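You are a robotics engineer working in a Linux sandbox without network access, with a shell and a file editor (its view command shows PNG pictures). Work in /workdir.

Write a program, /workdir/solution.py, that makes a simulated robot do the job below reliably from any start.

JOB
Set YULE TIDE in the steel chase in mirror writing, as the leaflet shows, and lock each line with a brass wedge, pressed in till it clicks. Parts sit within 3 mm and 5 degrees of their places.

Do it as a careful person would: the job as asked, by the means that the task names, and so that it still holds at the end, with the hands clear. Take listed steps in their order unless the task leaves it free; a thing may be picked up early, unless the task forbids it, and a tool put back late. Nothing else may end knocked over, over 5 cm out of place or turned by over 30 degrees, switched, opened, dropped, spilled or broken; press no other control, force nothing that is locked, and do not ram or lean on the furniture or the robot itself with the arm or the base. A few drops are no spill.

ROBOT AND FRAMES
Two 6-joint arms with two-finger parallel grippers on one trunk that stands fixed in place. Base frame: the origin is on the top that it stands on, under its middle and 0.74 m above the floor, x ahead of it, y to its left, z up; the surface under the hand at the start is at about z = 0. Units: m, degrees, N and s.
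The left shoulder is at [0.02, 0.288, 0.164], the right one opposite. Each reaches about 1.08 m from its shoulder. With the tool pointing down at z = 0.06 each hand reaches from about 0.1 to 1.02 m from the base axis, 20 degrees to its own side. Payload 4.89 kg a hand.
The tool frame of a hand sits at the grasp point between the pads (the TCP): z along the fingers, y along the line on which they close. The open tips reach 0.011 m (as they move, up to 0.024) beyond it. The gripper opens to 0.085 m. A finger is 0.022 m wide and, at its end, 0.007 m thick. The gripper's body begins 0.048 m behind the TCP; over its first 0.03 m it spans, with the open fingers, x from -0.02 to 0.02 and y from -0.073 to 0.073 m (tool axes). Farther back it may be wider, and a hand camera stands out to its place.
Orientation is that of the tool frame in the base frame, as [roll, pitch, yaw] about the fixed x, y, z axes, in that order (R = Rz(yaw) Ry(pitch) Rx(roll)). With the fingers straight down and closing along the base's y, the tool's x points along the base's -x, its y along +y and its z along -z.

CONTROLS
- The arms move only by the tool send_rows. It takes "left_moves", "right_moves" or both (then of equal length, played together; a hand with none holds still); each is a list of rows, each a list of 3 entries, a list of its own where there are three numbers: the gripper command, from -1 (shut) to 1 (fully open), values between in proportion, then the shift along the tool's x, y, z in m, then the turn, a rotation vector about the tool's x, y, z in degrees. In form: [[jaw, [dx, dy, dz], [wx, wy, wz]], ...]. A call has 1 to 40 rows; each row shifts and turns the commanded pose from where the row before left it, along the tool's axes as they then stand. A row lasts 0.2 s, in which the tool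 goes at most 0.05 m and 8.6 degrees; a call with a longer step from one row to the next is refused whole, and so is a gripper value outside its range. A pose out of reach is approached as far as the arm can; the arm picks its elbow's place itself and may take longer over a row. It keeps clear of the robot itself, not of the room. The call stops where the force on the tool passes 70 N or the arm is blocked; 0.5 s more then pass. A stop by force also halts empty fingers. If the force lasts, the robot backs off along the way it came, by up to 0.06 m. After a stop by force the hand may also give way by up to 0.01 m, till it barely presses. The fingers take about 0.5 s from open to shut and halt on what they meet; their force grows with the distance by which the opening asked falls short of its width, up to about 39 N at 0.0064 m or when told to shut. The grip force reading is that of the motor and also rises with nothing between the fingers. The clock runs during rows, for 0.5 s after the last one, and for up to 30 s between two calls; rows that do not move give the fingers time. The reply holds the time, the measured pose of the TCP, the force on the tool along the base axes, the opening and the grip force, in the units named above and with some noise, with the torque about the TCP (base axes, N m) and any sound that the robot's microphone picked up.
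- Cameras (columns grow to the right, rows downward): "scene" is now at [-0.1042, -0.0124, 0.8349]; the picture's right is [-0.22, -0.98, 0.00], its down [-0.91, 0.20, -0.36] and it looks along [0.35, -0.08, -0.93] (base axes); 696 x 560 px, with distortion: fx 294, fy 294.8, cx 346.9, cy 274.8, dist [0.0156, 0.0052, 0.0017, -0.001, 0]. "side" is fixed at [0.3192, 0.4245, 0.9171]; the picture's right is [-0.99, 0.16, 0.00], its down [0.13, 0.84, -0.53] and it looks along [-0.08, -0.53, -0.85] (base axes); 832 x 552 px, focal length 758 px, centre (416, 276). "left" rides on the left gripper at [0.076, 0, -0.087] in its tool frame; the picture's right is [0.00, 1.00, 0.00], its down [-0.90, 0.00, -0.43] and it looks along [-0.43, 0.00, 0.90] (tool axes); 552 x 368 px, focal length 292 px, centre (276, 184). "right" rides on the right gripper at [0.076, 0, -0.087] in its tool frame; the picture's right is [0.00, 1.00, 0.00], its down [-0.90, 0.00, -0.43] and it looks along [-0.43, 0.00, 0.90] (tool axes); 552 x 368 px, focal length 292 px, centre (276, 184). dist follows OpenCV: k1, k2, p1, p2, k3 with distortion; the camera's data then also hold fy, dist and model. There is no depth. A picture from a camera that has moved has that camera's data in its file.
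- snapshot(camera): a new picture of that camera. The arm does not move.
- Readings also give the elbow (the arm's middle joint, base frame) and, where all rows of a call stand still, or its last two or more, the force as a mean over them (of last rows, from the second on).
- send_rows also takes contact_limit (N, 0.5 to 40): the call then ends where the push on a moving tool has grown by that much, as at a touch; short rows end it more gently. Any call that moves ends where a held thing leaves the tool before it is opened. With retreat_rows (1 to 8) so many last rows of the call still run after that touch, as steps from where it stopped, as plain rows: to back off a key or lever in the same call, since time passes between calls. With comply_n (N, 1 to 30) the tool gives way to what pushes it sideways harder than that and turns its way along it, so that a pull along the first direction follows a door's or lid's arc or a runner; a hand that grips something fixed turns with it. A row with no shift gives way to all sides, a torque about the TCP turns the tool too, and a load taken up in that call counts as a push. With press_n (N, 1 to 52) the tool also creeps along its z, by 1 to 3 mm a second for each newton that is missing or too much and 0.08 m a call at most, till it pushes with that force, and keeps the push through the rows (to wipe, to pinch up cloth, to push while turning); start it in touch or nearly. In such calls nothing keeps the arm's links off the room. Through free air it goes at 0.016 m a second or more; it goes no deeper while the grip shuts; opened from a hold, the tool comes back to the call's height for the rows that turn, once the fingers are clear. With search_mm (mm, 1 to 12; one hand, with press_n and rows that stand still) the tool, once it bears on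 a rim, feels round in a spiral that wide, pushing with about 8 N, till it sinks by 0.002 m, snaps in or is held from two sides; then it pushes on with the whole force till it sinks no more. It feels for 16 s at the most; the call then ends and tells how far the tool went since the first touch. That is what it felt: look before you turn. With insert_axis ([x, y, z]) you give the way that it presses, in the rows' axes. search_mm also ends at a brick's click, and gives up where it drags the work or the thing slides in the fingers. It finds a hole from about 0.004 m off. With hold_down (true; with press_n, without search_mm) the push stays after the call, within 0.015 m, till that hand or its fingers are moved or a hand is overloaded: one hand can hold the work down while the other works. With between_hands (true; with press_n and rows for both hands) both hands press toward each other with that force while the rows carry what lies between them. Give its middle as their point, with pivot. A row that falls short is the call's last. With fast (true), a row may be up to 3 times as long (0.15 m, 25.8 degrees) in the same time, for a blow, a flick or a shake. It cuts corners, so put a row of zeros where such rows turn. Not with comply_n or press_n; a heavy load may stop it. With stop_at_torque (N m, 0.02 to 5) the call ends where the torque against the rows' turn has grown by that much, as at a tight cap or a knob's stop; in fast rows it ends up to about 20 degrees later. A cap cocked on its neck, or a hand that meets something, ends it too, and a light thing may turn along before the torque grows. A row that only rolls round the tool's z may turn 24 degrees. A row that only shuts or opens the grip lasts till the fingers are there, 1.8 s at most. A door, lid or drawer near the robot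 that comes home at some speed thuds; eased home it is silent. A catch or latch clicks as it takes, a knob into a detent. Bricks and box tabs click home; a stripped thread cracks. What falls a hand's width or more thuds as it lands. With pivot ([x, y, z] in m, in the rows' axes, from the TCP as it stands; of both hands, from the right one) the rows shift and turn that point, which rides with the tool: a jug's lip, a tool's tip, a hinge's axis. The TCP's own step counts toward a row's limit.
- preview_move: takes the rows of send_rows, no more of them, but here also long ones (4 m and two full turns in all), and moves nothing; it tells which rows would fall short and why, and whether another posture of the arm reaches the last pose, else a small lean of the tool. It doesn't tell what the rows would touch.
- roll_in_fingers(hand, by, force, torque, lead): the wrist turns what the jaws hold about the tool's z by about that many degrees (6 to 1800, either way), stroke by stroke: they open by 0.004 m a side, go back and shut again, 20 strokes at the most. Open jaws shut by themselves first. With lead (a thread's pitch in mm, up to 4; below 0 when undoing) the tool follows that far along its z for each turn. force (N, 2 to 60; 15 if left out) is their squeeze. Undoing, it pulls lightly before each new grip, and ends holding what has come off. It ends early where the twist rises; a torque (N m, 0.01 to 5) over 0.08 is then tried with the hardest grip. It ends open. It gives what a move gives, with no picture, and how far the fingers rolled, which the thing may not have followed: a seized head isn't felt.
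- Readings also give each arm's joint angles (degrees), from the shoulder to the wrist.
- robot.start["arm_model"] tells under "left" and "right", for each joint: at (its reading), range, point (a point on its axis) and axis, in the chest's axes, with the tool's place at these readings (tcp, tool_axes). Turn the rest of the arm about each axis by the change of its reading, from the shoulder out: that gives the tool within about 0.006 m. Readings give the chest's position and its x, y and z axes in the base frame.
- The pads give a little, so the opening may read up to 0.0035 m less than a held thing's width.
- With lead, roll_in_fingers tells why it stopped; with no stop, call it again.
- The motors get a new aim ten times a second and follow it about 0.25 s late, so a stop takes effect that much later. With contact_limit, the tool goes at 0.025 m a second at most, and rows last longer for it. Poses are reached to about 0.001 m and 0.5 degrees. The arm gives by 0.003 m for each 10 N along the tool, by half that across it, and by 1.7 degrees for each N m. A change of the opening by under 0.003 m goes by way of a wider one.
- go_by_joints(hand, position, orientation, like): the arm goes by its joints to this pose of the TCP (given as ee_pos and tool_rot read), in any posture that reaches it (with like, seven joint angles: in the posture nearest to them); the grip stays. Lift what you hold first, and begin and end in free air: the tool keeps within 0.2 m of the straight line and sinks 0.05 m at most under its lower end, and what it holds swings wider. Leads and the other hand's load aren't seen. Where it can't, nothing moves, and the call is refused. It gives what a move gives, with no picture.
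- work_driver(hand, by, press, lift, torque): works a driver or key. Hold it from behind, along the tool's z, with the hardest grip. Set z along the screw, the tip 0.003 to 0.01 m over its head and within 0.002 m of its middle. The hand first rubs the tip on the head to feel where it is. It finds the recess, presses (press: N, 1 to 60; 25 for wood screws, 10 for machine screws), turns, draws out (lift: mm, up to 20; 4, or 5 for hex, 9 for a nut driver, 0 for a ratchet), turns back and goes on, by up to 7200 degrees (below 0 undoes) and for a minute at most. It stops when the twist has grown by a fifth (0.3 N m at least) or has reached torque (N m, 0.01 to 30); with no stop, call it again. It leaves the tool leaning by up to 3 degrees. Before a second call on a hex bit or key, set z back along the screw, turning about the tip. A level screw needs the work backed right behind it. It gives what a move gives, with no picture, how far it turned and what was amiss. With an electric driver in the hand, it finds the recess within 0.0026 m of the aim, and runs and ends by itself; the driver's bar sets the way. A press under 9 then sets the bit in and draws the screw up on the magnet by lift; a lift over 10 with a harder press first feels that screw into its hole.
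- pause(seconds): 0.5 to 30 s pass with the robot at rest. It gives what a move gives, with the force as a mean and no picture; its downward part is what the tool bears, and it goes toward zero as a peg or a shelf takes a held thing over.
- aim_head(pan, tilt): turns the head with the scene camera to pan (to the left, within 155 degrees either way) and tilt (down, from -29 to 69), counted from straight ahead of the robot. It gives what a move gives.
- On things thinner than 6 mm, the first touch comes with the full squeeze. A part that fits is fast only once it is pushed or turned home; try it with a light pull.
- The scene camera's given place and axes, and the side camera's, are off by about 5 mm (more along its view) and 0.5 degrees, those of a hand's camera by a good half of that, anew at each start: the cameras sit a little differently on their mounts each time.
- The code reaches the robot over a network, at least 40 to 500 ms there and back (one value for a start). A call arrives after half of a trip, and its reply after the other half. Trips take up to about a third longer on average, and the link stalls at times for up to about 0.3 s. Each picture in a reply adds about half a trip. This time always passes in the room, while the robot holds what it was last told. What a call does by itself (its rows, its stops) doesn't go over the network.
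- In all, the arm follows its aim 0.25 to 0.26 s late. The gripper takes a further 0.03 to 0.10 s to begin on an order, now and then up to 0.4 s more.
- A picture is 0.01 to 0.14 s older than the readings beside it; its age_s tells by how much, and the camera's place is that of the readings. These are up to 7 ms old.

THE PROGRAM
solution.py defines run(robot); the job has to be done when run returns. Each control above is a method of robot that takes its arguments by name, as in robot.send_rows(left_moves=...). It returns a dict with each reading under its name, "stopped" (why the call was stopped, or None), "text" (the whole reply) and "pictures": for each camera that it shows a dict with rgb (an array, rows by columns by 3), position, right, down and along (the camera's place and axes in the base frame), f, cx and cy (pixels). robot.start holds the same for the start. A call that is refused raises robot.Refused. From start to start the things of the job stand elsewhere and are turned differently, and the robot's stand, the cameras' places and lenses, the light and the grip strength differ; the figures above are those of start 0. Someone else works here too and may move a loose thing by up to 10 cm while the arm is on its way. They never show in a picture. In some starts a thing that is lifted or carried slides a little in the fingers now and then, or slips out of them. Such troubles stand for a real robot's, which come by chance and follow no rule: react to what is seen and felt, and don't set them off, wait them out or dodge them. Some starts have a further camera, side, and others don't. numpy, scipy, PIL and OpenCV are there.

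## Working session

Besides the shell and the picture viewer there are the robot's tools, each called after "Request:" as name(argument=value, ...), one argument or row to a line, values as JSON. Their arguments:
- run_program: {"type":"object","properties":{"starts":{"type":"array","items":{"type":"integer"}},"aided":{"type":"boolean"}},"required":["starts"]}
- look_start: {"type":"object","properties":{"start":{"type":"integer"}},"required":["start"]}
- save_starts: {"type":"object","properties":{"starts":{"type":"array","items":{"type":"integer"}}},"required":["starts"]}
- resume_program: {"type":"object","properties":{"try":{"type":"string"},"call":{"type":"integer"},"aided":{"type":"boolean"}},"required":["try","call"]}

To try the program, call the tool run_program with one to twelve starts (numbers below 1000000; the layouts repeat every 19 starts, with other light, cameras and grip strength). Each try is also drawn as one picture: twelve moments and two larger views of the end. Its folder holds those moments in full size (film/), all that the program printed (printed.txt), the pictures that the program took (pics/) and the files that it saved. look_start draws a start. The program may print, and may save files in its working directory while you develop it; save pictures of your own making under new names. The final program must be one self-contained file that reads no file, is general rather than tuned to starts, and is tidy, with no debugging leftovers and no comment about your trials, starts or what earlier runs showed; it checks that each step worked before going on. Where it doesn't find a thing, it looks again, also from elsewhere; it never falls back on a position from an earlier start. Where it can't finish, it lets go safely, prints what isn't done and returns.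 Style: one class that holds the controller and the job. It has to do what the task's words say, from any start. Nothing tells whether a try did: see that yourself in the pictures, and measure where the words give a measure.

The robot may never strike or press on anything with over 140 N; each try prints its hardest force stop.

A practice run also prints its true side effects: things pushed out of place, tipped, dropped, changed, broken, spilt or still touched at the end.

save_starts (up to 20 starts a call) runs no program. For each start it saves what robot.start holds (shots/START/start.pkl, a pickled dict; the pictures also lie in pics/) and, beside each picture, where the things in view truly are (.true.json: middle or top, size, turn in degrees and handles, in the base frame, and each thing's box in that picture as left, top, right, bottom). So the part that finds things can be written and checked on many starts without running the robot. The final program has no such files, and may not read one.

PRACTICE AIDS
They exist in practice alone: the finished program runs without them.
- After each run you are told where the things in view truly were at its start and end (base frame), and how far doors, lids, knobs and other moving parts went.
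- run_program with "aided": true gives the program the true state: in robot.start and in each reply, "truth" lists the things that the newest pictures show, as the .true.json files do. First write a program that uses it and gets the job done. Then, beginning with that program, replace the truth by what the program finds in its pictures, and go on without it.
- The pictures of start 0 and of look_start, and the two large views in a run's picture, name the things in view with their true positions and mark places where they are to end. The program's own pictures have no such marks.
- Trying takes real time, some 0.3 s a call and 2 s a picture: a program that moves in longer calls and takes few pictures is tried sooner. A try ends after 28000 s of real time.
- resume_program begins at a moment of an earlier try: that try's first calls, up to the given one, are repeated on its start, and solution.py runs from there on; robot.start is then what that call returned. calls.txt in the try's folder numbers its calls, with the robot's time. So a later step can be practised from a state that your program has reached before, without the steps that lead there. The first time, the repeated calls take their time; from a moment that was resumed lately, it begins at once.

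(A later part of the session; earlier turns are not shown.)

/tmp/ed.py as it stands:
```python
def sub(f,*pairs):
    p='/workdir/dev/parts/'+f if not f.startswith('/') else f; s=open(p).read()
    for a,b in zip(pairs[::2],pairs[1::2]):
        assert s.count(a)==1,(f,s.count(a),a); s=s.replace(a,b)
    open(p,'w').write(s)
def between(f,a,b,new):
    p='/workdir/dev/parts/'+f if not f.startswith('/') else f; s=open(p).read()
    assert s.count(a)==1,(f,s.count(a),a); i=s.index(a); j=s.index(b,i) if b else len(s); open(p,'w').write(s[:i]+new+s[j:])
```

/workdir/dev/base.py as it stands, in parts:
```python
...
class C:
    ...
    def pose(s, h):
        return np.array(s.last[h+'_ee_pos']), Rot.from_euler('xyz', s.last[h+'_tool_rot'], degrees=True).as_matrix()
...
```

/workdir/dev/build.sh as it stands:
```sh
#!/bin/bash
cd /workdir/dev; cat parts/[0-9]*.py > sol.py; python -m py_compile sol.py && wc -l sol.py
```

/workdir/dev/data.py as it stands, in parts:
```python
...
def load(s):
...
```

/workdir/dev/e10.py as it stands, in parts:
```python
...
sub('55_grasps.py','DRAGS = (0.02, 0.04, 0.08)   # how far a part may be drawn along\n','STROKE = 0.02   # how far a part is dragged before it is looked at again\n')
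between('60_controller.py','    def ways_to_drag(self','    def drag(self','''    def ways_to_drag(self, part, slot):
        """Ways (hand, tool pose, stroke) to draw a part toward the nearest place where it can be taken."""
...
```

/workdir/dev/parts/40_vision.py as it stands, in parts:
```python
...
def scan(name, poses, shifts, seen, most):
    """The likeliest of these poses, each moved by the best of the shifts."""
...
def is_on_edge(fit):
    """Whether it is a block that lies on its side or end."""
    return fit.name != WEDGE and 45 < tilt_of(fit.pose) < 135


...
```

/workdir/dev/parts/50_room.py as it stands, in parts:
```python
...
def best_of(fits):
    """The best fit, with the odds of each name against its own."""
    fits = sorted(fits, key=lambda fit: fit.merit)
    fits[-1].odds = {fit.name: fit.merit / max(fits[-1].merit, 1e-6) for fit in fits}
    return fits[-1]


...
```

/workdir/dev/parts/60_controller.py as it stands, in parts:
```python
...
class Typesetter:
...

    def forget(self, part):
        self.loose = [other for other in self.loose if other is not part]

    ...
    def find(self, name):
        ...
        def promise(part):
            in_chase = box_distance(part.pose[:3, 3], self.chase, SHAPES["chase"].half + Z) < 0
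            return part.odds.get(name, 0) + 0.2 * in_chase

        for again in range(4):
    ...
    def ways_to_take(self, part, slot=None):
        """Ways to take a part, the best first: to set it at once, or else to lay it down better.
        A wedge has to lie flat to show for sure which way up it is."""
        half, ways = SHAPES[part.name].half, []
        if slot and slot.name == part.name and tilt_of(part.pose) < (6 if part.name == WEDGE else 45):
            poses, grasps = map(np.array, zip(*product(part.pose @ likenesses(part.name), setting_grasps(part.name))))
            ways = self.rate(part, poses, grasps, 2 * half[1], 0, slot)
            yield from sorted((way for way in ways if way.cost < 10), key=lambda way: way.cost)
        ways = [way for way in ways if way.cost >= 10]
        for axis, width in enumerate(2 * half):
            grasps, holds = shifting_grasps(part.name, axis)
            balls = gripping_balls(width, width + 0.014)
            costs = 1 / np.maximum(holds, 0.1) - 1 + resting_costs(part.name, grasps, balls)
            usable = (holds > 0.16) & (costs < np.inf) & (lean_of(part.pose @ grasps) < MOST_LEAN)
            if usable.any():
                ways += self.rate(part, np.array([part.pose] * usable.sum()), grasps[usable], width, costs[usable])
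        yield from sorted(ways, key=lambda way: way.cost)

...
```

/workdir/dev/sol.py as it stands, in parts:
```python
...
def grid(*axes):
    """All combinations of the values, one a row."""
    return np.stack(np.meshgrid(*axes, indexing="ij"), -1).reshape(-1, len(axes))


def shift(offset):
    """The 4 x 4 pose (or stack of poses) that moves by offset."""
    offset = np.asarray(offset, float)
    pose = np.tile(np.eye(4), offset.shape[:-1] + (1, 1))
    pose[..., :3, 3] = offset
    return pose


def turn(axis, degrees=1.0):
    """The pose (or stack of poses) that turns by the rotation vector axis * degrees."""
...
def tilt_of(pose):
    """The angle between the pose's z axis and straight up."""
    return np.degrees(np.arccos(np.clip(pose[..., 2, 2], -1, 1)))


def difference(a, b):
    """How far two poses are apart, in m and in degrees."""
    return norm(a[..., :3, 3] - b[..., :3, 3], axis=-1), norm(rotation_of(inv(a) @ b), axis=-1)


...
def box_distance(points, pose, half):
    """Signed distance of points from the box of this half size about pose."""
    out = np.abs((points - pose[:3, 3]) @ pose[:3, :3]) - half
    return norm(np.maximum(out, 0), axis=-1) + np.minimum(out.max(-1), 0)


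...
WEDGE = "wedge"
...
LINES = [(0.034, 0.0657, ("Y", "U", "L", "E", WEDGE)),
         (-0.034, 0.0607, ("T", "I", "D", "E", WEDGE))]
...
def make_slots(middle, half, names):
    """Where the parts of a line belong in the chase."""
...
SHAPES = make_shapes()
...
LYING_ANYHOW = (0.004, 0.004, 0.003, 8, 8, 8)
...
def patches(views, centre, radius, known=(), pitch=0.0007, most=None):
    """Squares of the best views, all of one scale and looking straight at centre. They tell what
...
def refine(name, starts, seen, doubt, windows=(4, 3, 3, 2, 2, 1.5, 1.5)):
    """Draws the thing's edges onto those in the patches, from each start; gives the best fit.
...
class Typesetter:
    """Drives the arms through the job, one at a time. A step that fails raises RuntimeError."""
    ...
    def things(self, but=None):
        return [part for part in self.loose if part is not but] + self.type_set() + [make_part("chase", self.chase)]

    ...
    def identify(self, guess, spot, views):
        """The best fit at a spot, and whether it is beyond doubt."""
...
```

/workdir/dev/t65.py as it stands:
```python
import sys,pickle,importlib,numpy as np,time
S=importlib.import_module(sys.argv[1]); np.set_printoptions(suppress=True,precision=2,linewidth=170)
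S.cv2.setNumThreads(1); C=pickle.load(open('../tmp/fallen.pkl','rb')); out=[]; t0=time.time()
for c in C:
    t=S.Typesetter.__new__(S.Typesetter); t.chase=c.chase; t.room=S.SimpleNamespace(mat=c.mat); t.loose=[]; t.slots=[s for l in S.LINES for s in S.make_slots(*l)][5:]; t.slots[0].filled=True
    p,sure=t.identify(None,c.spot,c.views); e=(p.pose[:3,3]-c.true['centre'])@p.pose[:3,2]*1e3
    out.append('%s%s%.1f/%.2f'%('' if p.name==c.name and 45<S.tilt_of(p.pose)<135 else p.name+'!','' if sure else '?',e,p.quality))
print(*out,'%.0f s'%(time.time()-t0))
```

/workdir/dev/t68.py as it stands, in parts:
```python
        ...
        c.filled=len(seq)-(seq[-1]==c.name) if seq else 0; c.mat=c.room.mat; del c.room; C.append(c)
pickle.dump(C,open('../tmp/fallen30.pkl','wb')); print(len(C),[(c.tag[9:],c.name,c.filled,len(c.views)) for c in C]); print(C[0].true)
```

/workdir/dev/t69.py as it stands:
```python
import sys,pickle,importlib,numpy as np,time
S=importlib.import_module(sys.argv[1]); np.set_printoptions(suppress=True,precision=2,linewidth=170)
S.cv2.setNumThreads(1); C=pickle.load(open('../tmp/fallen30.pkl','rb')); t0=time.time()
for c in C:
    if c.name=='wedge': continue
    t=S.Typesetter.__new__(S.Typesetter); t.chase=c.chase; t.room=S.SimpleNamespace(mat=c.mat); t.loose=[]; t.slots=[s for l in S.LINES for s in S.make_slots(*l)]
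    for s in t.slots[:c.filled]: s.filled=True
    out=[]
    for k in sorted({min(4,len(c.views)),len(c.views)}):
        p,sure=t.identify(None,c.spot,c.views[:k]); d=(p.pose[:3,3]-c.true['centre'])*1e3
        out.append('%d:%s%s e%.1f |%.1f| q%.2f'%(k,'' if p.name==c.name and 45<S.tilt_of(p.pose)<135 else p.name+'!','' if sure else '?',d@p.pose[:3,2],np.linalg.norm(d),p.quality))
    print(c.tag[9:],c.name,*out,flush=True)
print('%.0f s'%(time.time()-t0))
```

```bash
cd /workdir/dev; export OMP_NUM_THREADS=1 OPENBLAS_NUM_THREADS=1; cat > t70.py <<'E'
import pickle,sol
from sol import *
np.set_printoptions(suppress=True,precision=3,linewidth=170)
C={c.tag[9:]:c for c in pickle.load(open('../tmp/fallen30.pkl','rb'))}
def run(c):
    t=Typesetter.__new__(Typesetter); t.chase=c.chase; t.room=SimpleNamespace(mat=c.mat); t.loose=[]; t.slots=[s for l in LINES for s in make_slots(*l)]
    return t,t.identify(None,c.spot,c.views)[0]
t,good=run(C['216:658']); print(good.pose,good.merit)
for k in('216:308','216:432'):
    c=C[k]; t,p=run(c); print(p.name,p.pose,p.merit,p.odds)
    seen=patches(c.views,c.spot,0.05,t.things())
    f=refine('Y',good.pose[None],seen,LYING_ANYHOW); print('from good',f.quality,f.merit)
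    W=p.pose@shift(-0.0015*Z)@turn([0*X,X,Y,Z],180)@shift(0.0015*Z)
    for w in W: f=refine('Y',w[None],seen,LYING_ANYHOW); print(f.quality,f.merit,difference(w,good.pose))
E
python t70.py
```

```text
[[ 0.838  0.306  0.452  0.286]
 [ 0.427  0.149 -0.892 -0.021]
 [-0.341  0.94  -0.006  0.037]
 [ 0.     0.     0.     1.   ]] 0.4386964114755392
T [[ 0.     0.886  0.464  0.287]
 [-0.     0.464 -0.886 -0.02 ]
 [-1.     0.     0.     0.037]
 [ 0.     0.     0.     1.   ]] 0.12403142899274827 {'D': np.float64(0.7057427906596709), 'U': np.float64(0.8177964092808162), 'I': np.float64(0.6717114241187923), 'L': np.float64(0.6040482785572695), 'E': np.float64(0.5751641742920556), 'T': np.float64(1.0), 'Y': np.float64(0.7375509897552481)}
from good 0.9186770215980526 0.5260276243090629
0.437623876348469 0.13068500608205796 (np.float64(0.0013888946758355946), np.float64(70.0735692456507))
0.4136405219645981 0.10913347452878952 (np.float64(0.0032200205637717624), np.float64(179.20933276544983))
0.41149612046958794 0.10754786133766175 (np.float64(0.0032200205637717624), np.float64(179.84222486227745))
0.4228026443482 0.11758610904216765 (np.float64(0.0013888946758355946), np.float64(109.93246476195036))
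T [[ 0.     0.888  0.46   0.288]
 [-0.     0.46  -0.888 -0.02 ]
 [-1.     0.     0.     0.037]
 [ 0.     0.     0.     1.   ]] 0.11468377709388733 {'U': np.float64(0.6977484304791735), 'D': np.float64(0.5208453616271095), 'I': np.float64(0.7131063057849371), 'L': np.float64(0.7317039198586124), 'E': np.float64(0.5589056602278134), 'Y': np.float64(0.7700300280732372), 'T': np.float64(1.0)}
from good 0.8858123683933465 0.5061459258198738
0.43412656339030037 0.1261570632457733 (np.float64(0.0016346966792503358), np.float64(70.07128563291913))
0.40879469901873094 0.10399282015860084 (np.float64(0.0034513296543979173), np.float64(179.3842613216523))
0.40488363332679744 0.10058691874146464 (np.float64(0.0034513296543979173), np.float64(179.96486642801514))
0.40843816560638385 0.10460251793265346 (np.float64(0.0016346966792503358), np.float64(109.9322451456807))
```

```bash
cd /workdir/dev; export OMP_NUM_THREADS=1 OPENBLAS_NUM_THREADS=1; python - <<'E'
from ed import *
between('50_room.py','    if fits and is_on_edge(best','    return fits\n',
'''    if fits and is_on_edge(best := best_of(fits)):   # it may also stand with a corner in a pocket
        rolled, shifts = best.pose @ turn(Z, np.arange(0, 360, 12)), grid(*[(-0.003, 0, 0.003)] * 3)
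        for name in sorted(set(names) - {WEDGE}):
            fits.append(refine(name, scan(name, rolled, shifts, seen, 4)[0], seen, LYING_ANYHOW))
            fits[-1].merit *= 0.8
''')
E
./build.sh; (python t69.py sol > ../tmp/f30_new.txt &  python t65.py sol > ../tmp/f55_new2.txt; wait); diff ../tmp/f30_029.txt ../tmp/f30_new.txt; cat ../tmp/f55_new2.txt;  grep  "identify.* wedge t\([6-9]\|1[0-9]\) .*true wedge t0" ../runs/0[12]*/trace.txt | cut -c1-150
```

```text
1578 sol.py
9,12c9,12
< 216:182 Y 3:L!? e-38.1 |44.0| q0.48
< 216:308 Y 4:T!? e-1.3 |1.8| q0.56 5:T!? e-1.3 |1.7| q0.43
< 216:432 Y 4:T!? e-1.4 |2.0| q0.55 5:T!? e-1.4 |2.0| q0.42
< 216:658 Y 4:E!? e-1.4 |2.0| q0.52 5: e-1.4 |1.5| q0.88
---
> 216:182 Y 3:E!? e-38.0 |44.7| q0.53
> 216:308 Y 4:? e-1.3 |1.4| q0.96 5: e-1.3 |1.3| q0.92
> 216:432 Y 4:U!? e-1.4 |1.5| q0.92 5: e-1.4 |1.5| q0.89
> 216:658 Y 4:? e-1.1 |1.4| q0.91 5: e-1.4 |1.5| q0.88
27c27
< 222:229 Y 4: e0.6 |1.9| q0.74 5: e0.7 |2.0| q0.72
---
> 222:229 Y 4: e0.7 |2.5| q0.86 5: e0.7 |2.0| q0.72
33c33
< 87 s
---
> 97 s
-0.2/0.81 1.1/0.87 1.1/0.83 0.6/0.80 0.4/0.83 0.6/0.78 1.4/0.93 0.4/0.89 0.5/0.81 0.5/0.82 -0.1/0.85 0.4/0.92 0.9/0.93 -0.4/0.73 0.1/0.90 0.5/0.80 1.0/0.77 0.7/0.81 0.7/0.79 0.7/0.77 0.8/0.80 0.7/0.80 0.8/0.76 0.1/0.89 0.1/0.93 -0.2/0.93 -0.4/0.93 -0.1/0.94 -0.0/0.92 0.3/0.94 -0.8/0.68 -0.8/0.80 -0.8/0.73 -0.6/0.81 -1.7/0.84 0.3/0.94 0.3/0.78 0.5/0.76 0.9/0.89 -0.4/0.71 -0.3/0.70 -0.5/0.72 -0.9/0.79 -0.0/0.82 -0.6/0.70 -0.5/0.71 1.0/0.88 0.7/0.79 0.4/0.79 0.4/0.77 0.1/0.80 0.2/0.77 0.2/0.77 0.3/0.77 0.1/0.76 102 s
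../runs/014_start11/trace.txt:[363]   identify 2 wedge t11 q0.94 sure [ 0.129 -0.264  0.01 ] {} | true wedge t0 err [-0.2 -1.4  0.4] dyaw 0.7
../runs/014_start4/trace.txt:[451]   identify 2 wedge t6 q0.87 sure [ 0.106 -0.105  0.01 ] {} | true wedge t0 err [ 0.4 -0.  -0.1] dyaw 0.2
../runs/014_start4/trace.txt:[455]   identify 3 wedge t6 q0.88 sure [ 0.106 -0.105  0.009] {} | true wedge t0 err [ 0.2 -0.5 -1. ] dyaw -0.3
../runs/014_start6/trace.txt:[434]   identify 2 wedge t11 q0.80 sure [0.426 0.064 0.021] {} | true wedge t0 err [-1.1 -0.   2.4] dyaw -0.3
../runs/015_start12/trace.txt:[403]   identify 2 wedge t13 q0.68 sure [0.33  0.129 0.022] {} | true wedge t0 err [-0.3  0.2  3. ] dyaw 1.3
../runs/015_start14/trace.txt:[471]   identify 2 wedge t6 q0.91 sure [ 0.222 -0.141  0.019] {} | true wedge t0 err [-0.8 -0.6 -0.2] dyaw 1.0
../runs/017_start4/trace.txt:[327]   identify 2 wedge t7 q0.89 sure [ 0.107 -0.105  0.01 ] {} | true wedge t0 err [ 0.5 -0.3  0.2] dyaw -0.0
../runs/017_start4/trace.txt:[333]   identify 3 wedge t6 q0.92 sure [ 0.107 -0.105  0.01 ] {} | true wedge t0 err [ 0.5 -0.3  0.2] dyaw -0.1
../runs/017_start6/trace.txt:[380]   identify 2 wedge t7 q0.93 sure [0.427 0.064 0.021] {} | true wedge t0 err [-0.2 -0.5  2.1] dyaw -0.5
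../runs/018_start33/trace.txt:[593]   identify 2 wedge t6 q0.88 sure [ 0.223 -0.142  0.019] {} | true wedge t0 err [-0.4 -1.8 -0.3] dyaw 1.2
../runs/018_start34/trace.txt:[349]   identify 2 wedge t6 q0.90 sure [ 0.247 -0.289  0.016] {} | true wedge t0 err [-0.4 -1.1 -2.6] dyaw -0.3
../runs/018_start4/trace.txt:[327]   identify 2 wedge t6 q0.89 sure [ 0.107 -0.105  0.011] {} | true wedge t0 err [ 0.7 -0.3  0.6] dyaw 0.2
../runs/018_start4/trace.txt:[331]   identify 3 wedge t7 q0.89 sure [ 0.107 -0.105  0.011] {} | true wedge t0 err [ 0.6 -0.3  0.7] dyaw -0.1
../runs/020_start107/trace.txt:[388]   identify 2 wedge t13 q0.72 sure [0.329 0.128 0.022] {} | true wedge t0 err [-0.9 -0.6  3.5] dyaw 1.5
../runs/020_start112/trace.txt:[1211]   identify 2 wedge t7 q0.89 sure [ 0.448 -0.132  0.019] {} | true wedge t0 err [-0.4  1.6  0.4] dyaw -0.5
../runs/020_start118/trace.txt:[338]   identify 2 wedge t6 q0.91 sure [ 0.106 -0.105  0.01 ] {} | true wedge t0 err [-0.4  0.2 -0. ] dyaw -0.2
../runs/020_start118/trace.txt:[344]   identify 3 wedge t7 q0.95 sure [ 0.106 -0.105  0.01 ] {} | true wedge t0 err [-0.4  0.  -0.2] dyaw -0.3
../runs/021_start126/trace.txt:[636]   identify 2 wedge t11 q0.82 sure [0.331 0.128 0.021] {} | true wedge t0 err [ 0.5 -1.3  1.9] dyaw -0.2
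../runs/021_start128/trace.txt:[331]   identify 2 wedge t6 q0.88 sure [ 0.223 -0.139  0.02 ] {} | true wedge t0 err [-0.2  1.   0.5] dyaw 1.1
../runs/022_start137/trace.txt:[343]   identify 2 wedge t7 q0.87 sure [ 0.107 -0.106  0.009] {} | true wedge t0 err [ 1.2 -0.6 -0.5] dyaw 0.1
../runs/022_start137/trace.txt:[349]   identify 3 wedge t7 q0.91 sure [ 0.107 -0.106  0.01 ] {} | true wedge t0 err [ 1.1 -0.6 -0.4] dyaw -0.3
../runs/023_start145/trace.txt:[369]   identify 2 wedge t11 q0.81 sure [0.328 0.128 0.022] {} | true wedge t0 err [-1.5 -1.3  2.7] dyaw 1.5
../runs/023_start150/trace.txt:[536]   identify 2 wedge t10 q0.89 sure [ 0.45  -0.135  0.019] {} | true wedge t0 err [ 1.6 -0.9  0.2] dyaw 0.7
../runs/023_start150/trace.txt:[540]   identify 3 wedge t8 q0.81 sure [ 0.449 -0.135  0.018] {} | true wedge t0 err [ 1.2 -1.2 -0.6] dyaw 0.6
```

```bash
cd /workdir/dev; export OMP_NUM_THREADS=1 OPENBLAS_NUM_THREADS=1; python - <<'E'
from ed import *
sub('60_controller.py',
'''        A wedge has to lie flat to show for sure which way up it is."""
        half, ways = SHAPES[part.name].half, []
        if slot and slot.name == part.name and tilt_of(part.pose) < (6 if part.name == WEDGE else 45):
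''',
'''        A wedge that has fallen into the chase does not show for sure which way up it is."""
        half, ways = SHAPES[part.name].half, []
        upright = tilt_of(part.pose) < 45 and not (part.name == WEDGE and self.is_in_chase(part))
        if slot and slot.name == part.name and upright:
''',
'''            in_chase = box_distance(part.pose[:3, 3], self.chase, SHAPES["chase"].half + Z) < 0
            return part.odds.get(name, 0) + 0.2 * in_chase
''',
'''            return part.odds.get(name, 0) + 0.2 * self.is_in_chase(part)
''',
'''    def forget(self, part):
''',
'''    def is_in_chase(self, part):
        return box_distance(part.pose[:3, 3], self.chase, SHAPES["chase"].half + Z) < 0

    def forget(self, part):
''')
E
./build.sh; diff sol_029.py sol.py; awk 'length>120{print FNR": "length}' sol.py; cp sol.py sol_031.py; cp -r parts parts_031; cp sol.py ../solution.py; md5sum ../solution.py; df -h /workdir | tail -1
```

```text
1581 sol.py
552a553,557
> def is_on_edge(fit):
>     """Whether it is a block that lies on its side or end."""
>     return fit.name != WEDGE and 45 < tilt_of(fit.pose) < 135
> 
> 
554,555c559
<     """The pose of a block that lies on its side or end, turned round if it is darker where its
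<     letter would be then."""
---
>     """The pose of a block on its edge, turned round if it is darker where its letter would be then."""
762c766
<         if name != WEDGE and 45 < tilt_of(fit.pose) < 135:
---
>         if is_on_edge(fit):
765a770,774
>     if fits and is_on_edge(best := best_of(fits)):   # it may also stand with a corner in a pocket
>         rolled, shifts = best.pose @ turn(Z, np.arange(0, 360, 12)), grid(*[(-0.003, 0, 0.003)] * 3)
>         for name in sorted(set(names) - {WEDGE}):
>             fits.append(refine(name, scan(name, rolled, shifts, seen, 4)[0], seen, LYING_ANYHOW))
>             fits[-1].merit *= 0.8
921a931,933
>     def is_in_chase(self, part):
>         return box_distance(part.pose[:3, 3], self.chase, SHAPES["chase"].half + Z) < 0
> 
1220,1221c1232
<             in_chase = box_distance(part.pose[:3, 3], self.chase, SHAPES["chase"].half + Z) < 0
<             return part.odds.get(name, 0) + 0.2 * in_chase
---
>             return part.odds.get(name, 0) + 0.2 * self.is_in_chase(part)
1304c1315,1316
<         """Ways to take a part, the best first: to set it at once, or else to lay it down better."""
---
>         """Ways to take a part, the best first: to set it at once, or else to lay it down better.
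>         A wedge that has fallen into the chase does not show for sure which way up it is."""
1306c1318,1319
<         if slot and slot.name == part.name and tilt_of(part.pose) < 45:
---
>         upright = tilt_of(part.pose) < 45 and not (part.name == WEDGE and self.is_in_chase(part))
>         if slot and slot.name == part.name and upright:
ab518b3766a24a77ba7408d35908d815  ../solution.py
/dev/vda        252G  9.4G   72G  12% /
```

Request:
run_program(
  starts=[224,225,226,227,228,229,230,231,232,233,234,235],
)

```text
start 224: the program ran to its end; ended at 975 s after 755 calls; force stops 0; side effects: none; picture: runs/031_start224/film.png
truly, at the start (base frame, m): letter y block middle [0.24, 0.277, 0.021], turned -171.0 degrees; letter u block middle [0.437, -0.06, 0.021], turned -92.0 degrees; letter l block middle [0.489, 0.281, 0.021], turned 71.0 degrees; letter e block middle [0.355, -0.212, 0.021], turned 135.0 degrees; letter t block middle [0.276, -0.231, 0.021], turned 2.0 degrees; letter i block middle [0.369, 0.228, 0.021], turned -62.0 degrees; letter d block middle [0.202, 0.002, 0.017], turned 179.0 degrees; letter e block middle [0.24, 0.219, 0.021], turned 73.0 degrees; brass wedge middle [0.247, -0.288, 0.019], turned 91.0 degrees; brass wedge middle [0.431, 0.004, 0.019], turned 144.0 degrees; red t-shirt middle [0.45, 0.429, 0.039]; white shirt tray middle [0.455, 0.425, 0.025], turned -90.0 degrees; type leaflet middle [0.625, 0.005, 0.133], turned -90.0 degrees; letter v block middle [0.45, -0.225, 0.021], turned -85.0 degrees; letter f block middle [0.37, -0.145, 0.021], turned -87.0 degrees; letter p block middle [0.28, 0.155, 0.021], turned -96.0 degrees
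truly, at the end (base frame, m): letter y block middle [0.354, -0.045, 0.024], turned -90.0 degrees; letter u block middle [0.354, -0.013, 0.024], turned -90.0 degrees; letter l block middle [0.354, 0.014, 0.024], turned -90.0 degrees; letter e block middle [0.354, 0.04, 0.024], turned -90.0 degrees; letter t block middle [0.286, -0.041, 0.024], turned -90.0 degrees; letter i block middle [0.286, -0.02, 0.024], turned 90.0 degrees; letter d block middle [0.286, 0.004, 0.024], turned -90.0 degrees; letter e block middle [0.286, 0.035, 0.024], turned -90.0 degrees; brass wedge middle [0.354, 0.063, 0.022], turned 90.0 degrees; brass wedge middle [0.286, 0.057, 0.022], turned -90.0 degrees; red t-shirt middle [0.45, 0.429, 0.039]; blue t-shirt middle [0.459, -0.41, 0.038]; white shirt tray middle [0.455, 0.425, 0.025], turned -90.0 degrees; grey shirt tray middle [0.455, -0.415, 0.025], turned -90.0 degrees; letter v block middle [0.45, -0.225, 0.021], turned -85.0 degrees; letter f block middle [0.37, -0.145, 0.021], turned -87.0 degrees
Setback: the wedge slipped out of the fingers.
Both lines are set and locked.

start 225: the program ran to its end; ended at 1105 s after 723 calls; force stops 0; side effects: none; picture: runs/031_start225/film.png
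truly, at the start (base frame, m): letter y block middle [0.335, 0.251, 0.021], turned -114.0 degrees; letter u block middle [0.289, -0.274, 0.021], turned -95.0 degrees; letter l block middle [0.166, 0.258, 0.021], turned -174.0 degrees; letter e block middle [0.277, -0.206, 0.021], turned 95.0 degrees; letter t block middle [0.088, 0.017, 0.012], turned -29.0 degrees; letter i block middle [0.414, 0.057, 0.021], turned 73.0 degrees; letter d block middle [0.232, 0.317, 0.017], turned 49.0 degrees; letter e block middle [0.136, 0.117, 0.012], turned -9.0 degrees; brass wedge middle [0.142, -0.076, 0.01], turned 17.0 degrees; brass wedge middle [0.146, -0.136, 0.008], turned 3.0 degrees; red t-shirt middle [0.4, 0.429, 0.039]; white shirt tray middle [0.405, 0.425, 0.025], turned -90.0 degrees; type leaflet middle [0.58, -0.019, 0.133], turned -90.0 degrees; type project board middle [0.315, 0.005, 0.005], turned -90.0 degrees; steel type chase middle [0.27, 0.005, 0.016], turned -90.0 degrees; letter f block middle [0.32, -0.145, 0.021], turned -87.0 degrees
truly, at the end (base frame, m): letter y block middle [0.304, -0.045, 0.024], turned -90.0 degrees; letter u block middle [0.304, -0.013, 0.024], turned -90.0 degrees; letter l block middle [0.304, 0.014, 0.024], turned -90.0 degrees; letter e block middle [0.304, 0.04, 0.024], turned -90.0 degrees; letter t block middle [0.236, -0.041, 0.024], turned -90.0 degrees; letter i block middle [0.236, -0.02, 0.024], turned 90.0 degrees; letter d block middle [0.236, 0.004, 0.024], turned -90.0 degrees; letter e block middle [0.236, 0.035, 0.024], turned -90.0 degrees; brass wedge middle [0.236, 0.057, 0.022], turned -90.0 degrees; brass wedge middle [0.304, 0.063, 0.022], turned 90.0 degrees; red t-shirt middle [0.4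, 0.429, 0.039]; blue t-shirt middle [0.409, -0.41, 0.038]; white shirt tray middle [0.405, 0.425, 0.025], turned -90.0 degrees; grey shirt tray middle [0.405, -0.415, 0.025], turned -90.0 degrees; letter v block middle [0.4, -0.225, 0.021], turned -85.0 degrees; letter f block middle [0.32, -0.145, 0.021], turned -87.0 degrees
Both lines are set and locked.

start 226: the program ran to its end; ended at 1404 s after 987 calls; force stops 0; side effects: none; picture: runs/031_start226/film.png
truly, at the start (base frame, m): letter y block middle [0.115, 0.159, 0.012], turned -25.0 degrees; letter u block middle [0.198, -0.304, 0.021], turned 68.0 degrees; letter l block middle [0.078, 0.071, 0.012], turned -137.0 degrees; letter e block middle [0.335, -0.328, 0.021], turned 141.0 degrees; letter t block middle [0.431, 0.04, 0.021], turned 62.0 degrees; letter i block middle [0.287, 0.215, 0.021], turned 57.0 degrees; letter d block middle [0.385, -0.033, 0.021], turned 158.0 degrees; letter e block middle [0.387, 0.17, 0.021], turned 131.0 degrees; brass wedge middle [0.448, -0.134, 0.019], turned 163.0 degrees; brass wedge middle [0.237, -0.192, 0.019], turned 13.0 degrees; type leaflet middle [0.575, -0.045, 0.133], turned -90.0 degrees; letter v block middle [0.4, -0.275, 0.021], turned -85.0 degrees; red t-shirt middle [0.4, 0.379, 0.039]; letter f block middle [0.32, -0.195, 0.021], turned -87.0 degrees; white shirt tray middle [0.405, 0.375, 0.025], turned -90.0 degrees; type project board middle [0.315, -0.045, 0.005], turned -90.0 degrees
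truly, at the end (base frame, m): letter y block middle [0.304, -0.095, 0.024], turned -90.0 degrees; letter u block middle [0.304, -0.063, 0.024], turned -90.0 degrees; letter l block middle [0.304, -0.036, 0.024], turned -90.0 degrees; letter e block middle [0.304, -0.01, 0.024], turned -90.0 degrees; letter t block middle [0.237, -0.091, 0.024], turned -90.0 degrees; letter i block middle [0.236, -0.069, 0.024], turned -90.0 degrees; letter d block middle [0.236, -0.046, 0.024], turned -90.0 degrees; letter e block middle [0.236, -0.015, 0.024], turned -90.0 degrees; brass wedge middle [0.304, 0.013, 0.022], turned 90.0 degrees; brass wedge middle [0.236, 0.008, 0.022], turned -90.0 degrees; red t-shirt middle [0.4, 0.379, 0.039]; blue t-shirt middle [0.409, -0.46, 0.038]; white shirt tray middle [0.405, 0.375, 0.025], turned -90.0 degrees; grey shirt tray middle [0.405, -0.465, 0.025], turned -90.0 degrees; letter v block middle [0.4, -0.275, 0.021], turned -85.0 degrees; letter f block middle [0.32, -0.195, 0.021], turned -87.0 degrees
Setback: the L slipped out of the fingers.
Setback: the E slipped out of the fingers.
Both lines are set and locked.

start 227: the program ran to its end; ended at 1066 s after 761 calls; force stops 0; side effects: none; picture: runs/031_start227/film.png
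truly, at the start (base frame, m): letter y block middle [0.434, -0.072, 0.021], turned 117.0 degrees; letter u block middle [0.094, -0.284, 0.012], turned 12.0 degrees; letter l block middle [0.135, 0.121, 0.012], turned -118.0 degrees; letter e block middle [0.403, -0.181, 0.021], turned 176.0 degrees; letter t block middle [0.211, -0.398, 0.018], turned -66.0 degrees; letter i block middle [0.255, 0.121, 0.021], turned -59.0 degrees; letter d block middle [0.309, 0.033, 0.021], turned 176.0 degrees; letter e block middle [0.414, 0.175, 0.021], turned -141.0 degrees; brass wedge middle [0.21, -0.296, 0.019], turned 27.0 degrees; brass wedge middle [0.131, -0.105, 0.01], turned -89.0 degrees; type leaflet middle [0.575, -0.095, 0.133], turned -90.0 degrees; blue t-shirt middle [0.409, -0.509, 0.038]; grey shirt tray middle [0.405, -0.515, 0.025], turned -90.0 degrees; type project board middle [0.315, -0.095, 0.005], turned -90.0 degrees; steel type chase middle [0.27, -0.095, 0.016], turned -90.0 degrees; letter p block middle [0.23, 0.055, 0.021], turned -96.0 degrees
truly, at the end (base frame, m): letter y block middle [0.304, -0.145, 0.024], turned -90.0 degrees; letter u block middle [0.304, -0.113, 0.024], turned -90.0 degrees; letter l block middle [0.304, -0.086, 0.024], turned -90.0 degrees; letter e block middle [0.304, -0.06, 0.024], turned -90.0 degrees; letter t block middle [0.236, -0.141, 0.024], turned -90.0 degrees; letter i block middle [0.236, -0.119, 0.024], turned 90.0 degrees; letter d block middle [0.236, -0.096, 0.024], turned -90.0 degrees; letter e block middle [0.236, -0.065, 0.024], turned -90.0 degrees; brass wedge middle [0.236, -0.042, 0.022], turned 90.0 degrees; brass wedge middle [0.304, -0.037, 0.022], turned -90.0 degrees; red t-shirt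 middle [0.4, 0.329, 0.039]; blue t-shirt middle [0.409, -0.509, 0.038]; white shirt tray middle [0.405, 0.325, 0.025], turned -90.0 degrees; grey shirt tray middle [0.405, -0.515, 0.025], turned -90.0 degrees; letter v block middle [0.4, -0.325, 0.021], turned -85.0 degrees; letter f block middle [0.32, -0.245, 0.021], turned -87.0 degrees
Both lines are set and locked.

start 228: the program ran to its end; ended at 2422 s after 1477 calls; force stops 0; side effects: none; picture: runs/031_start228/film.png
truly, at the start (base frame, m): letter y block middle [0.149, 0.223, 0.017], turned 54.0 degrees; letter u block middle [0.287, -0.31, 0.021], turned -177.0 degrees; letter l block middle [0.15, -0.062, 0.017], turned -93.0 degrees; letter e block middle [0.219, -0.287, 0.021], turned -126.0 degrees; letter t block middle [0.42, -0.107, 0.021], turned -5.0 degrees; letter i block middle [0.148, 0.035, 0.016], turned 47.0 degrees; letter d block middle [0.398, 0.088, 0.021], turned 54.0 degrees; letter e block middle [0.078, 0.111, 0.012], turned 127.0 degrees; brass wedge middle [0.239, -0.412, 0.01], turned -171.0 degrees; brass wedge middle [0.129, -0.197, 0.01], turned 91.0 degrees; type leaflet middle [0.578, 0.007, 0.133], turned -89.0 degrees; blue t-shirt middle [0.409, -0.459, 0.038]; letter v block middle [0.4, -0.275, 0.021], turned -85.0 degrees; grey shirt tray middle [0.405, -0.465, 0.025], turned -90.0 degrees; letter f block middle [0.32, -0.195, 0.021], turned -87.0 degrees; type project board middle [0.315, -0.045, 0.005], turned -90.0 degrees
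truly, at the end (base frame, m): letter y block middle [0.304, -0.094, 0.024], turned -90.0 degrees; letter u block middle [0.304, -0.063, 0.024], turned -90.0 degrees; letter l block middle [0.304, -0.035, 0.024], turned -90.0 degrees; letter e block middle [0.304, -0.01, 0.024], turned -90.0 degrees; letter t block middle [0.236, -0.091, 0.024], turned -90.0 degrees; letter i block middle [0.236, -0.069, 0.024], turned 90.0 degrees; letter d block middle [0.236, -0.045, 0.024], turned -90.0 degrees; letter e block middle [0.236, -0.014, 0.024], turned -90.0 degrees; brass wedge middle [0.236, 0.008, 0.022], turned 90.0 degrees; brass wedge middle [0.304, 0.013, 0.022], turned 90.0 degrees; red t-shirt middle [0.4, 0.379, 0.039]; blue t-shirt middle [0.409, -0.459, 0.038]; grey shirt tray middle [0.405, -0.465, 0.025], turned -90.0 degrees; white shirt tray middle [0.405, 0.375, 0.025], turned -90.0 degrees; letter v block middle [0.4, -0.275, 0.021], turned -85.0 degrees; letter f block middle [0.32, -0.195, 0.021], turned -87.0 degrees
Setback: the fingers missed the T.
Setback: the I slipped out of the fingers.
Setback: the D slipped out of the fingers.
Setback: the wedge slipped out of the fingers.
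Setback: the wedge slipped out of the fingers.
Both lines are set and locked.

start 229: the program ran to its end; ended at 983 s after 774 calls; force stops 0; side effects: none; picture: runs/031_start229/film.png
truly, at the start (base frame, m): letter y block middle [0.443, 0.052, 0.021], turned 94.0 degrees; letter u block middle [0.127, -0.086, 0.012], turned -178.0 degrees; letter l block middle [0.225, 0.346, 0.021], turned 142.0 degrees; letter e block middle [0.29, -0.022, 0.021], turned 1.0 degrees; letter t block middle [0.152, 0.007, 0.012], turned 41.0 degrees; letter i block middle [0.328, 0.215, 0.021], turned -91.0 degrees; letter d block middle [0.184, 0.192, 0.012], turned 112.0 degrees; letter e block middle [0.464, 0.145, 0.021], turned -115.0 degrees; brass wedge middle [0.282, -0.131, 0.019], turned 91.0 degrees; brass wedge middle [0.2, 0.078, 0.015], turned -120.0 degrees; red t-shirt middle [0.45, 0.529, 0.039]; white shirt tray middle [0.455, 0.525, 0.025], turned -90.0 degrees; type leaflet middle [0.625, 0.105, 0.133], turned -90.0 degrees; letter v block middle [0.45, -0.125, 0.021], turned -85.0 degrees; letter f block middle [0.37, -0.045, 0.021], turned -87.0 degrees; letter p block middle [0.28, 0.255, 0.021], turned -96.0 degrees
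truly, at the end (base frame, m): letter y block middle [0.354, 0.055, 0.028], turned -90.0 degrees; letter u block middle [0.354, 0.087, 0.024], turned -90.0 degrees; letter l block middle [0.354, 0.114, 0.024], turned -90.0 degrees; letter e block middle [0.354, 0.14, 0.024], turned -90.0 degrees; letter t block middle [0.286, 0.059, 0.024], turned -90.0 degrees; letter i block middle [0.286, 0.08, 0.024], turned -90.0 degrees; letter d block middle [0.286, 0.104, 0.024], turned -90.0 degrees; letter e block middle [0.286, 0.135, 0.024], turned -90.0 degrees; brass wedge middle [0.354, 0.162, 0.022], turned 90.0 degrees; brass wedge middle [0.286, 0.157, 0.022], turned -90.0 degrees; blue t-shirt middle [0.459, -0.31, 0.038]; red t-shirt middle [0.45, 0.529, 0.039]; grey shirt tray middle [0.455, -0.315, 0.025], turned -90.0 degrees; white shirt tray middle [0.455, 0.525, 0.025], turned -90.0 degrees; letter v block middle [0.45, -0.125, 0.021], turned -85.0 degrees; letter p block middle [0.28, 0.255, 0.021], turned -96.0 degrees
Setback: the Y slipped out of the fingers.
Setback: the Y is not where it was.
Setback: the Y is not in its place.
Not set: Y.

start 230: the program ran to its end; ended at 955 s after 692 calls; force stops 0; side effects: none; picture: runs/031_start230/film.png
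truly, at the start (base frame, m): letter y block middle [0.15, -0.042, 0.012], turned 95.0 degrees; letter u block middle [0.432, -0.06, 0.021], turned 52.0 degrees; letter l block middle [0.358, 0.266, 0.021], turned 96.0 degrees; letter e block middle [0.472, 0.179, 0.021], turned 84.0 degrees; letter t block middle [0.279, -0.264, 0.021], turned 66.0 degrees; letter i block middle [0.195, 0.176, 0.007], turned 21.0 degrees; letter d block middle [0.258, 0.305, 0.02], turned -166.0 degrees; letter e block middle [0.346, 0.193, 0.021], turned 2.0 degrees; brass wedge middle [0.486, -0.013, 0.019], turned 171.0 degrees; brass wedge middle [0.243, -0.187, 0.019], turned -110.0 degrees; letter v block middle [0.45, -0.225, 0.021], turned -85.0 degrees; red t-shirt middle [0.45, 0.429, 0.039]; type leaflet middle [0.625, 0.005, 0.133], turned -90.0 degrees; white shirt tray middle [0.455, 0.425, 0.025], turned -90.0 degrees; letter f block middle [0.37, -0.145, 0.021], turned -87.0 degrees; letter p block middle [0.28, 0.155, 0.021], turned -96.0 degrees
truly, at the end (base frame, m): letter y block middle [0.354, -0.045, 0.024], turned -90.0 degrees; letter u block middle [0.354, -0.013, 0.024], turned -90.0 degrees; letter l block middle [0.354, 0.014, 0.024], turned -90.0 degrees; letter e block middle [0.286, 0.035, 0.024], turned -90.0 degrees; letter t block middle [0.286, -0.041, 0.024], turned -90.0 degrees; letter i block middle [0.286, -0.02, 0.024], turned -90.0 degrees; letter d block middle [0.286, 0.004, 0.024], turned -90.0 degrees; letter e block middle [0.354, 0.04, 0.024], turned -90.0 degrees; brass wedge middle [0.286, 0.057, 0.022], turned -90.0 degrees; brass wedge middle [0.354, 0.062, 0.022], turned -90.0 degrees; red t-shirt middle [0.45, 0.429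, 0.039]; blue t-shirt middle [0.459, -0.41, 0.038]; white shirt tray middle [0.455, 0.425, 0.025], turned -90.0 degrees; letter v block middle [0.45, -0.225, 0.021], turned -85.0 degrees; grey shirt tray middle [0.455, -0.415, 0.025], turned -90.0 degrees; letter f block middle [0.37, -0.145, 0.021], turned -87.0 degrees
Both lines are set and locked.

start 231: the program ran to its end; ended at 1358 s after 1012 calls; force stops 0; side effects: none; picture: runs/031_start231/film.png
truly, at the start (base frame, m): letter y block middle [0.206, 0.263, 0.018], turned 178.0 degrees; letter u block middle [0.467, -0.088, 0.021], turned 47.0 degrees; letter l block middle [0.294, 0.293, 0.021], turned -52.0 degrees; letter e block middle [0.482, 0.012, 0.021], turned 52.0 degrees; letter t block middle [0.183, -0.11, 0.012], turned 179.0 degrees; letter i block middle [0.202, 0.138, 0.017], turned -132.0 degrees; letter d block middle [0.411, 0.201, 0.021], turned -112.0 degrees; letter e block middle [0.559, 0.265, 0.012], turned -10.0 degrees; brass wedge middle [0.21, 0.02, 0.017], turned 94.0 degrees; brass wedge middle [0.269, -0.271, 0.019], turned -37.0 degrees; type leaflet middle [0.625, 0.005, 0.133], turned -90.0 degrees; red t-shirt middle [0.45, 0.429, 0.039]; white shirt tray middle [0.455, 0.425, 0.025], turned -90.0 degrees; type project board middle [0.365, 0.005, 0.005], turned -90.0 degrees; steel type chase middle [0.32, 0.005, 0.016], turned -90.0 degrees; letter f block middle [0.37, -0.145, 0.021], turned -87.0 degrees
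truly, at the end (base frame, m): letter y block middle [0.354, -0.045, 0.024], turned -90.0 degrees; letter u block middle [0.354, -0.013, 0.024], turned -90.0 degrees; letter l block middle [0.354, 0.015, 0.024], turned -90.0 degrees; letter e block middle [0.354, 0.04, 0.024], turned -90.0 degrees; letter t block middle [0.286, -0.041, 0.024], turned -90.0 degrees; letter i block middle [0.286, -0.019, 0.024], turned 90.0 degrees; letter d block middle [0.286, 0.004, 0.024], turned -90.0 degrees; letter e block middle [0.286, 0.036, 0.024], turned -90.0 degrees; brass wedge middle [0.354, 0.063, 0.022], turned -90.0 degrees; brass wedge middle [0.286, 0.057, 0.022], turned 90.0 degrees; red t-shirt middle [0.45, 0.429, 0.039]; blue t-shirt middle [0.459, -0.41, 0.038]; white shirt tray middle [0.455, 0.425, 0.025], turned -90.0 degrees; grey shirt tray middle [0.455, -0.415, 0.025], turned -90.0 degrees; letter v block middle [0.45, -0.225, 0.021], turned -85.0 degrees; letter f block middle [0.37, -0.145, 0.021], turned -87.0 degrees
Setback: the wedge slipped out of the fingers.
Both lines are set and locked.

start 232: the program ran to its end; ended at 2393 s after 1454 calls; force stops 0; side effects: none; picture: runs/031_start232/film.png
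truly, at the start (base frame, m): letter y block middle [0.244, 0.228, 0.021], turned -108.0 degrees; letter u block middle [0.161, -0.123, 0.021], turned -63.0 degrees; letter l block middle [0.116, -0.017, 0.021], turned -22.0 degrees; letter e block middle [0.374, 0.089, 0.021], turned -25.0 degrees; letter t block middle [0.094, -0.201, 0.012], turned 5.0 degrees; letter i block middle [0.107, 0.041, 0.018], turned 104.0 degrees; letter d block middle [0.422, 0.28, 0.019], turned 65.0 degrees; letter e block middle [0.356, 0.177, 0.021], turned -120.0 degrees; brass wedge middle [0.106, -0.105, 0.01], turned 3.0 degrees; brass wedge middle [0.325, -0.304, 0.008], turned -90.0 degrees; type leaflet middle [0.525, 0.005, 0.133], turned -90.0 degrees; red t-shirt middle [0.35, 0.429, 0.039]; letter v block middle [0.35, -0.225, 0.021], turned -85.0 degrees; white shirt tray middle [0.355, 0.425, 0.025], turned -90.0 degrees; letter f block middle [0.27, -0.145, 0.021], turned -87.0 degrees; type project board middle [0.265, 0.005, 0.005], turned -90.0 degrees
truly, at the end (base frame, m): letter y block middle [0.254, -0.044, 0.024], turned -90.0 degrees; letter u block middle [0.254, -0.013, 0.024], turned -90.0 degrees; letter l block middle [0.254, 0.015, 0.024], turned -90.0 degrees; letter e block middle [0.254, 0.04, 0.024], turned -90.0 degrees; letter t block middle [0.186, -0.041, 0.024], turned -90.0 degrees; letter i block middle [0.186, -0.019, 0.024], turned 90.0 degrees; letter d block middle [0.186, 0.005, 0.024], turned -90.0 degrees; letter e block middle [0.186, 0.036, 0.024], turned -90.0 degrees; brass wedge middle [0.254, 0.063, 0.022], turned -90.0 degrees; brass wedge middle [0.186, 0.058, 0.022], turned -90.0 degrees; red t-shirt middle [0.35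, 0.429, 0.039]; blue t-shirt middle [0.359, -0.41, 0.038]; white shirt tray middle [0.355, 0.425, 0.025], turned -90.0 degrees; grey shirt tray middle [0.355, -0.416, 0.025], turned -90.0 degrees; letter v block middle [0.35, -0.225, 0.021], turned -85.0 degrees; letter f block middle [0.27, -0.145, 0.021], turned -87.0 degrees
Setback: the wedge slipped out of the fingers.
Setback: the wedge slipped out of the fingers.
Setback: the wedge slipped out of the fingers.
Setback: the wedge slipped out of the fingers.
Both lines are set and locked.

start 233: the program ran to its end; ended at 1005 s after 712 calls; force stops 0; side effects: none; picture: runs/031_start233/film.png
truly, at the start (base frame, m): letter y block middle [0.181, 0.126, 0.012], turned 82.0 degrees; letter u block middle [0.225, -0.187, 0.021], turned 73.0 degrees; letter l block middle [0.183, 0.177, 0.012], turned -61.0 degrees; letter e block middle [0.273, -0.27, 0.012], turned -116.0 degrees; letter t block middle [0.303, -0.066, 0.021], turned -99.0 degrees; letter i block middle [0.439, 0.063, 0.021], turned 17.0 degrees; letter d block middle [0.435, 0.146, 0.021], turned -98.0 degrees; letter e block middle [0.246, 0.374, 0.012], turned 54.0 degrees; brass wedge middle [0.496, -0.019, 0.019], turned -149.0 degrees; brass wedge middle [0.179, 0.004, 0.01], turned 104.0 degrees; type leaflet middle [0.625, 0.055, 0.133], turned -90.0 degrees; letter v block middle [0.45, -0.175, 0.021], turned -85.0 degrees; letter f block middle [0.37, -0.095, 0.021], turned -87.0 degrees; red t-shirt middle [0.45, 0.479, 0.039]; white shirt tray middle [0.455, 0.475, 0.025], turned -90.0 degrees; blue t-shirt middle [0.459, -0.359, 0.038]
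truly, at the end (base frame, m): letter y block middle [0.354, 0.005, 0.024], turned -90.0 degrees; letter u block middle [0.354, 0.037, 0.024], turned -90.0 degrees; letter l block middle [0.354, 0.065, 0.024], turned -90.0 degrees; letter e block middle [0.354, 0.09, 0.024], turned -90.0 degrees; letter t block middle [0.286, 0.009, 0.024], turned -90.0 degrees; letter i block middle [0.286, 0.031, 0.024], turned -90.0 degrees; letter d block middle [0.286, 0.055, 0.024], turned -90.0 degrees; letter e block middle [0.286, 0.086, 0.024], turned -90.0 degrees; brass wedge middle [0.286, 0.108, 0.022], turned 90.0 degrees; brass wedge middle [0.354, 0.113, 0.022], turned 90.0 degrees; blue t-shirt middle [0.459, -0.359, 0.038]; red t-shirt middle [0.45, 0.479, 0.039]; grey shirt tray middle [0.455, -0.365, 0.025], turned -90.0 degrees; white shirt tray middle [0.455, 0.475, 0.025], turned -90.0 degrees; letter v block middle [0.45, -0.175, 0.021], turned -85.0 degrees; letter f block middle [0.37, -0.095, 0.021], turned -87.0 degrees
Both lines are set and locked.

start 234: the program ran to its end; ended at 1254 s after 801 calls; force stops 0; side effects: none; picture: runs/031_start234/film.png
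truly, at the start (base frame, m): letter y block middle [0.503, 0.332, 0.021], turned -175.0 degrees; letter u block middle [0.126, -0.081, 0.012], turned -29.0 degrees; letter l block middle [0.182, 0.132, 0.012], turned -20.0 degrees; letter e block middle [0.488, 0.058, 0.021], turned -153.0 degrees; letter t block middle [0.126, -0.153, 0.012], turned -101.0 degrees; letter i block middle [0.216, 0.032, 0.021], turned -175.0 degrees; letter d block middle [0.455, 0.213, 0.021], turned -82.0 degrees; letter e block middle [0.462, 0.269, 0.021], turned -2.0 degrees; brass wedge middle [0.427, 0.064, 0.019], turned 102.0 degrees; brass wedge middle [0.335, -0.171, 0.019], turned -73.0 degrees; type leaflet middle [0.625, 0.055, 0.133], turned -90.0 degrees; red t-shirt middle [0.45, 0.479, 0.039]; white shirt tray middle [0.455, 0.475, 0.025], turned -90.0 degrees; letter v block middle [0.45, -0.175, 0.021], turned -85.0 degrees; letter f block middle [0.37, -0.095, 0.021], turned -87.0 degrees; type project board middle [0.365, 0.055, 0.005], turned -90.0 degrees
truly, at the end (base frame, m): letter y block middle [0.354, 0.005, 0.024], turned -90.0 degrees; letter u block middle [0.354, 0.037, 0.024], turned -90.0 degrees; letter l block middle [0.354, 0.064, 0.024], turned -90.0 degrees; letter e block middle [0.354, 0.09, 0.024], turned -90.0 degrees; letter t block middle [0.286, 0.009, 0.024], turned -90.0 degrees; letter i block middle [0.286, 0.03, 0.024], turned 90.0 degrees; letter d block middle [0.286, 0.054, 0.024], turned -90.0 degrees; letter e block middle [0.286, 0.085, 0.024], turned -90.0 degrees; brass wedge middle [0.286, 0.107, 0.022], turned 90.0 degrees; brass wedge middle [0.354, 0.113, 0.022], turned 90.0 degrees; red t-shirt middle [0.45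, 0.479, 0.039]; blue t-shirt middle [0.459, -0.36, 0.038]; white shirt tray middle [0.455, 0.475, 0.025], turned -90.0 degrees; grey shirt tray middle [0.455, -0.365, 0.025], turned -90.0 degrees; letter v block middle [0.45, -0.175, 0.021], turned -85.0 degrees; letter p block middle [0.28, 0.205, 0.021], turned -96.0 degrees
Setback: the fingers missed the wedge.
Both lines are set and locked.

start 235: the program ran to its end; ended at 1125 s after 723 calls; force stops 0; side effects: none; picture: runs/031_start235/film.png
truly, at the start (base frame, m): letter y block middle [0.268, 0.208, 0.021], turned 87.0 degrees; letter u block middle [0.275, -0.369, 0.012], turned 157.0 degrees; letter l block middle [0.203, 0.029, 0.018], turned -48.0 degrees; letter e block middle [0.496, 0.025, 0.021], turned -170.0 degrees; letter t block middle [0.189, 0.162, 0.015], turned 138.0 degrees; letter i block middle [0.332, 0.214, 0.021], turned 95.0 degrees; letter d block middle [0.424, 0.184, 0.021], turned 2.0 degrees; letter e block middle [0.188, 0.262, 0.014], turned -143.0 degrees; brass wedge middle [0.352, -0.258, 0.019], turned 55.0 degrees; brass wedge middle [0.184, -0.1, 0.01], turned 164.0 degrees; type leaflet middle [0.633, -0.007, 0.133], turned -90.0 degrees; letter v block middle [0.45, -0.225, 0.021], turned -85.0 degrees; letter f block middle [0.37, -0.145, 0.021], turned -87.0 degrees; red t-shirt middle [0.45, 0.429, 0.039]; white shirt tray middle [0.455, 0.425, 0.025], turned -90.0 degrees; blue t-shirt middle [0.459, -0.41, 0.038]
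truly, at the end (base frame, m): letter y block middle [0.354, -0.045, 0.024], turned -90.0 degrees; letter u block middle [0.354, -0.013, 0.024], turned -90.0 degrees; letter l block middle [0.354, 0.014, 0.024], turned -90.0 degrees; letter e block middle [0.354, 0.04, 0.024], turned -90.0 degrees; letter t block middle [0.286, -0.041, 0.024], turned -90.0 degrees; letter i block middle [0.286, -0.02, 0.024], turned 90.0 degrees; letter d block middle [0.286, 0.004, 0.024], turned -90.0 degrees; letter e block middle [0.286, 0.036, 0.024], turned -90.0 degrees; brass wedge middle [0.286, 0.057, 0.022], turned 90.0 degrees; brass wedge middle [0.354, 0.062, 0.022], turned -90.0 degrees; blue t-shirt middle [0.459, -0.41, 0.038]; red t-shirt middle [0.45, 0.429, 0.039]; grey shirt tray middle [0.455, -0.415, 0.025], turned -90.0 degrees; white shirt tray middle [0.455, 0.425, 0.025], turned -90.0 degrees; letter v block middle [0.45, -0.225, 0.021], turned -85.0 degrees; letter p block middle [0.28, 0.155, 0.021], turned -96.0 degrees
Both lines are set and locked.
```

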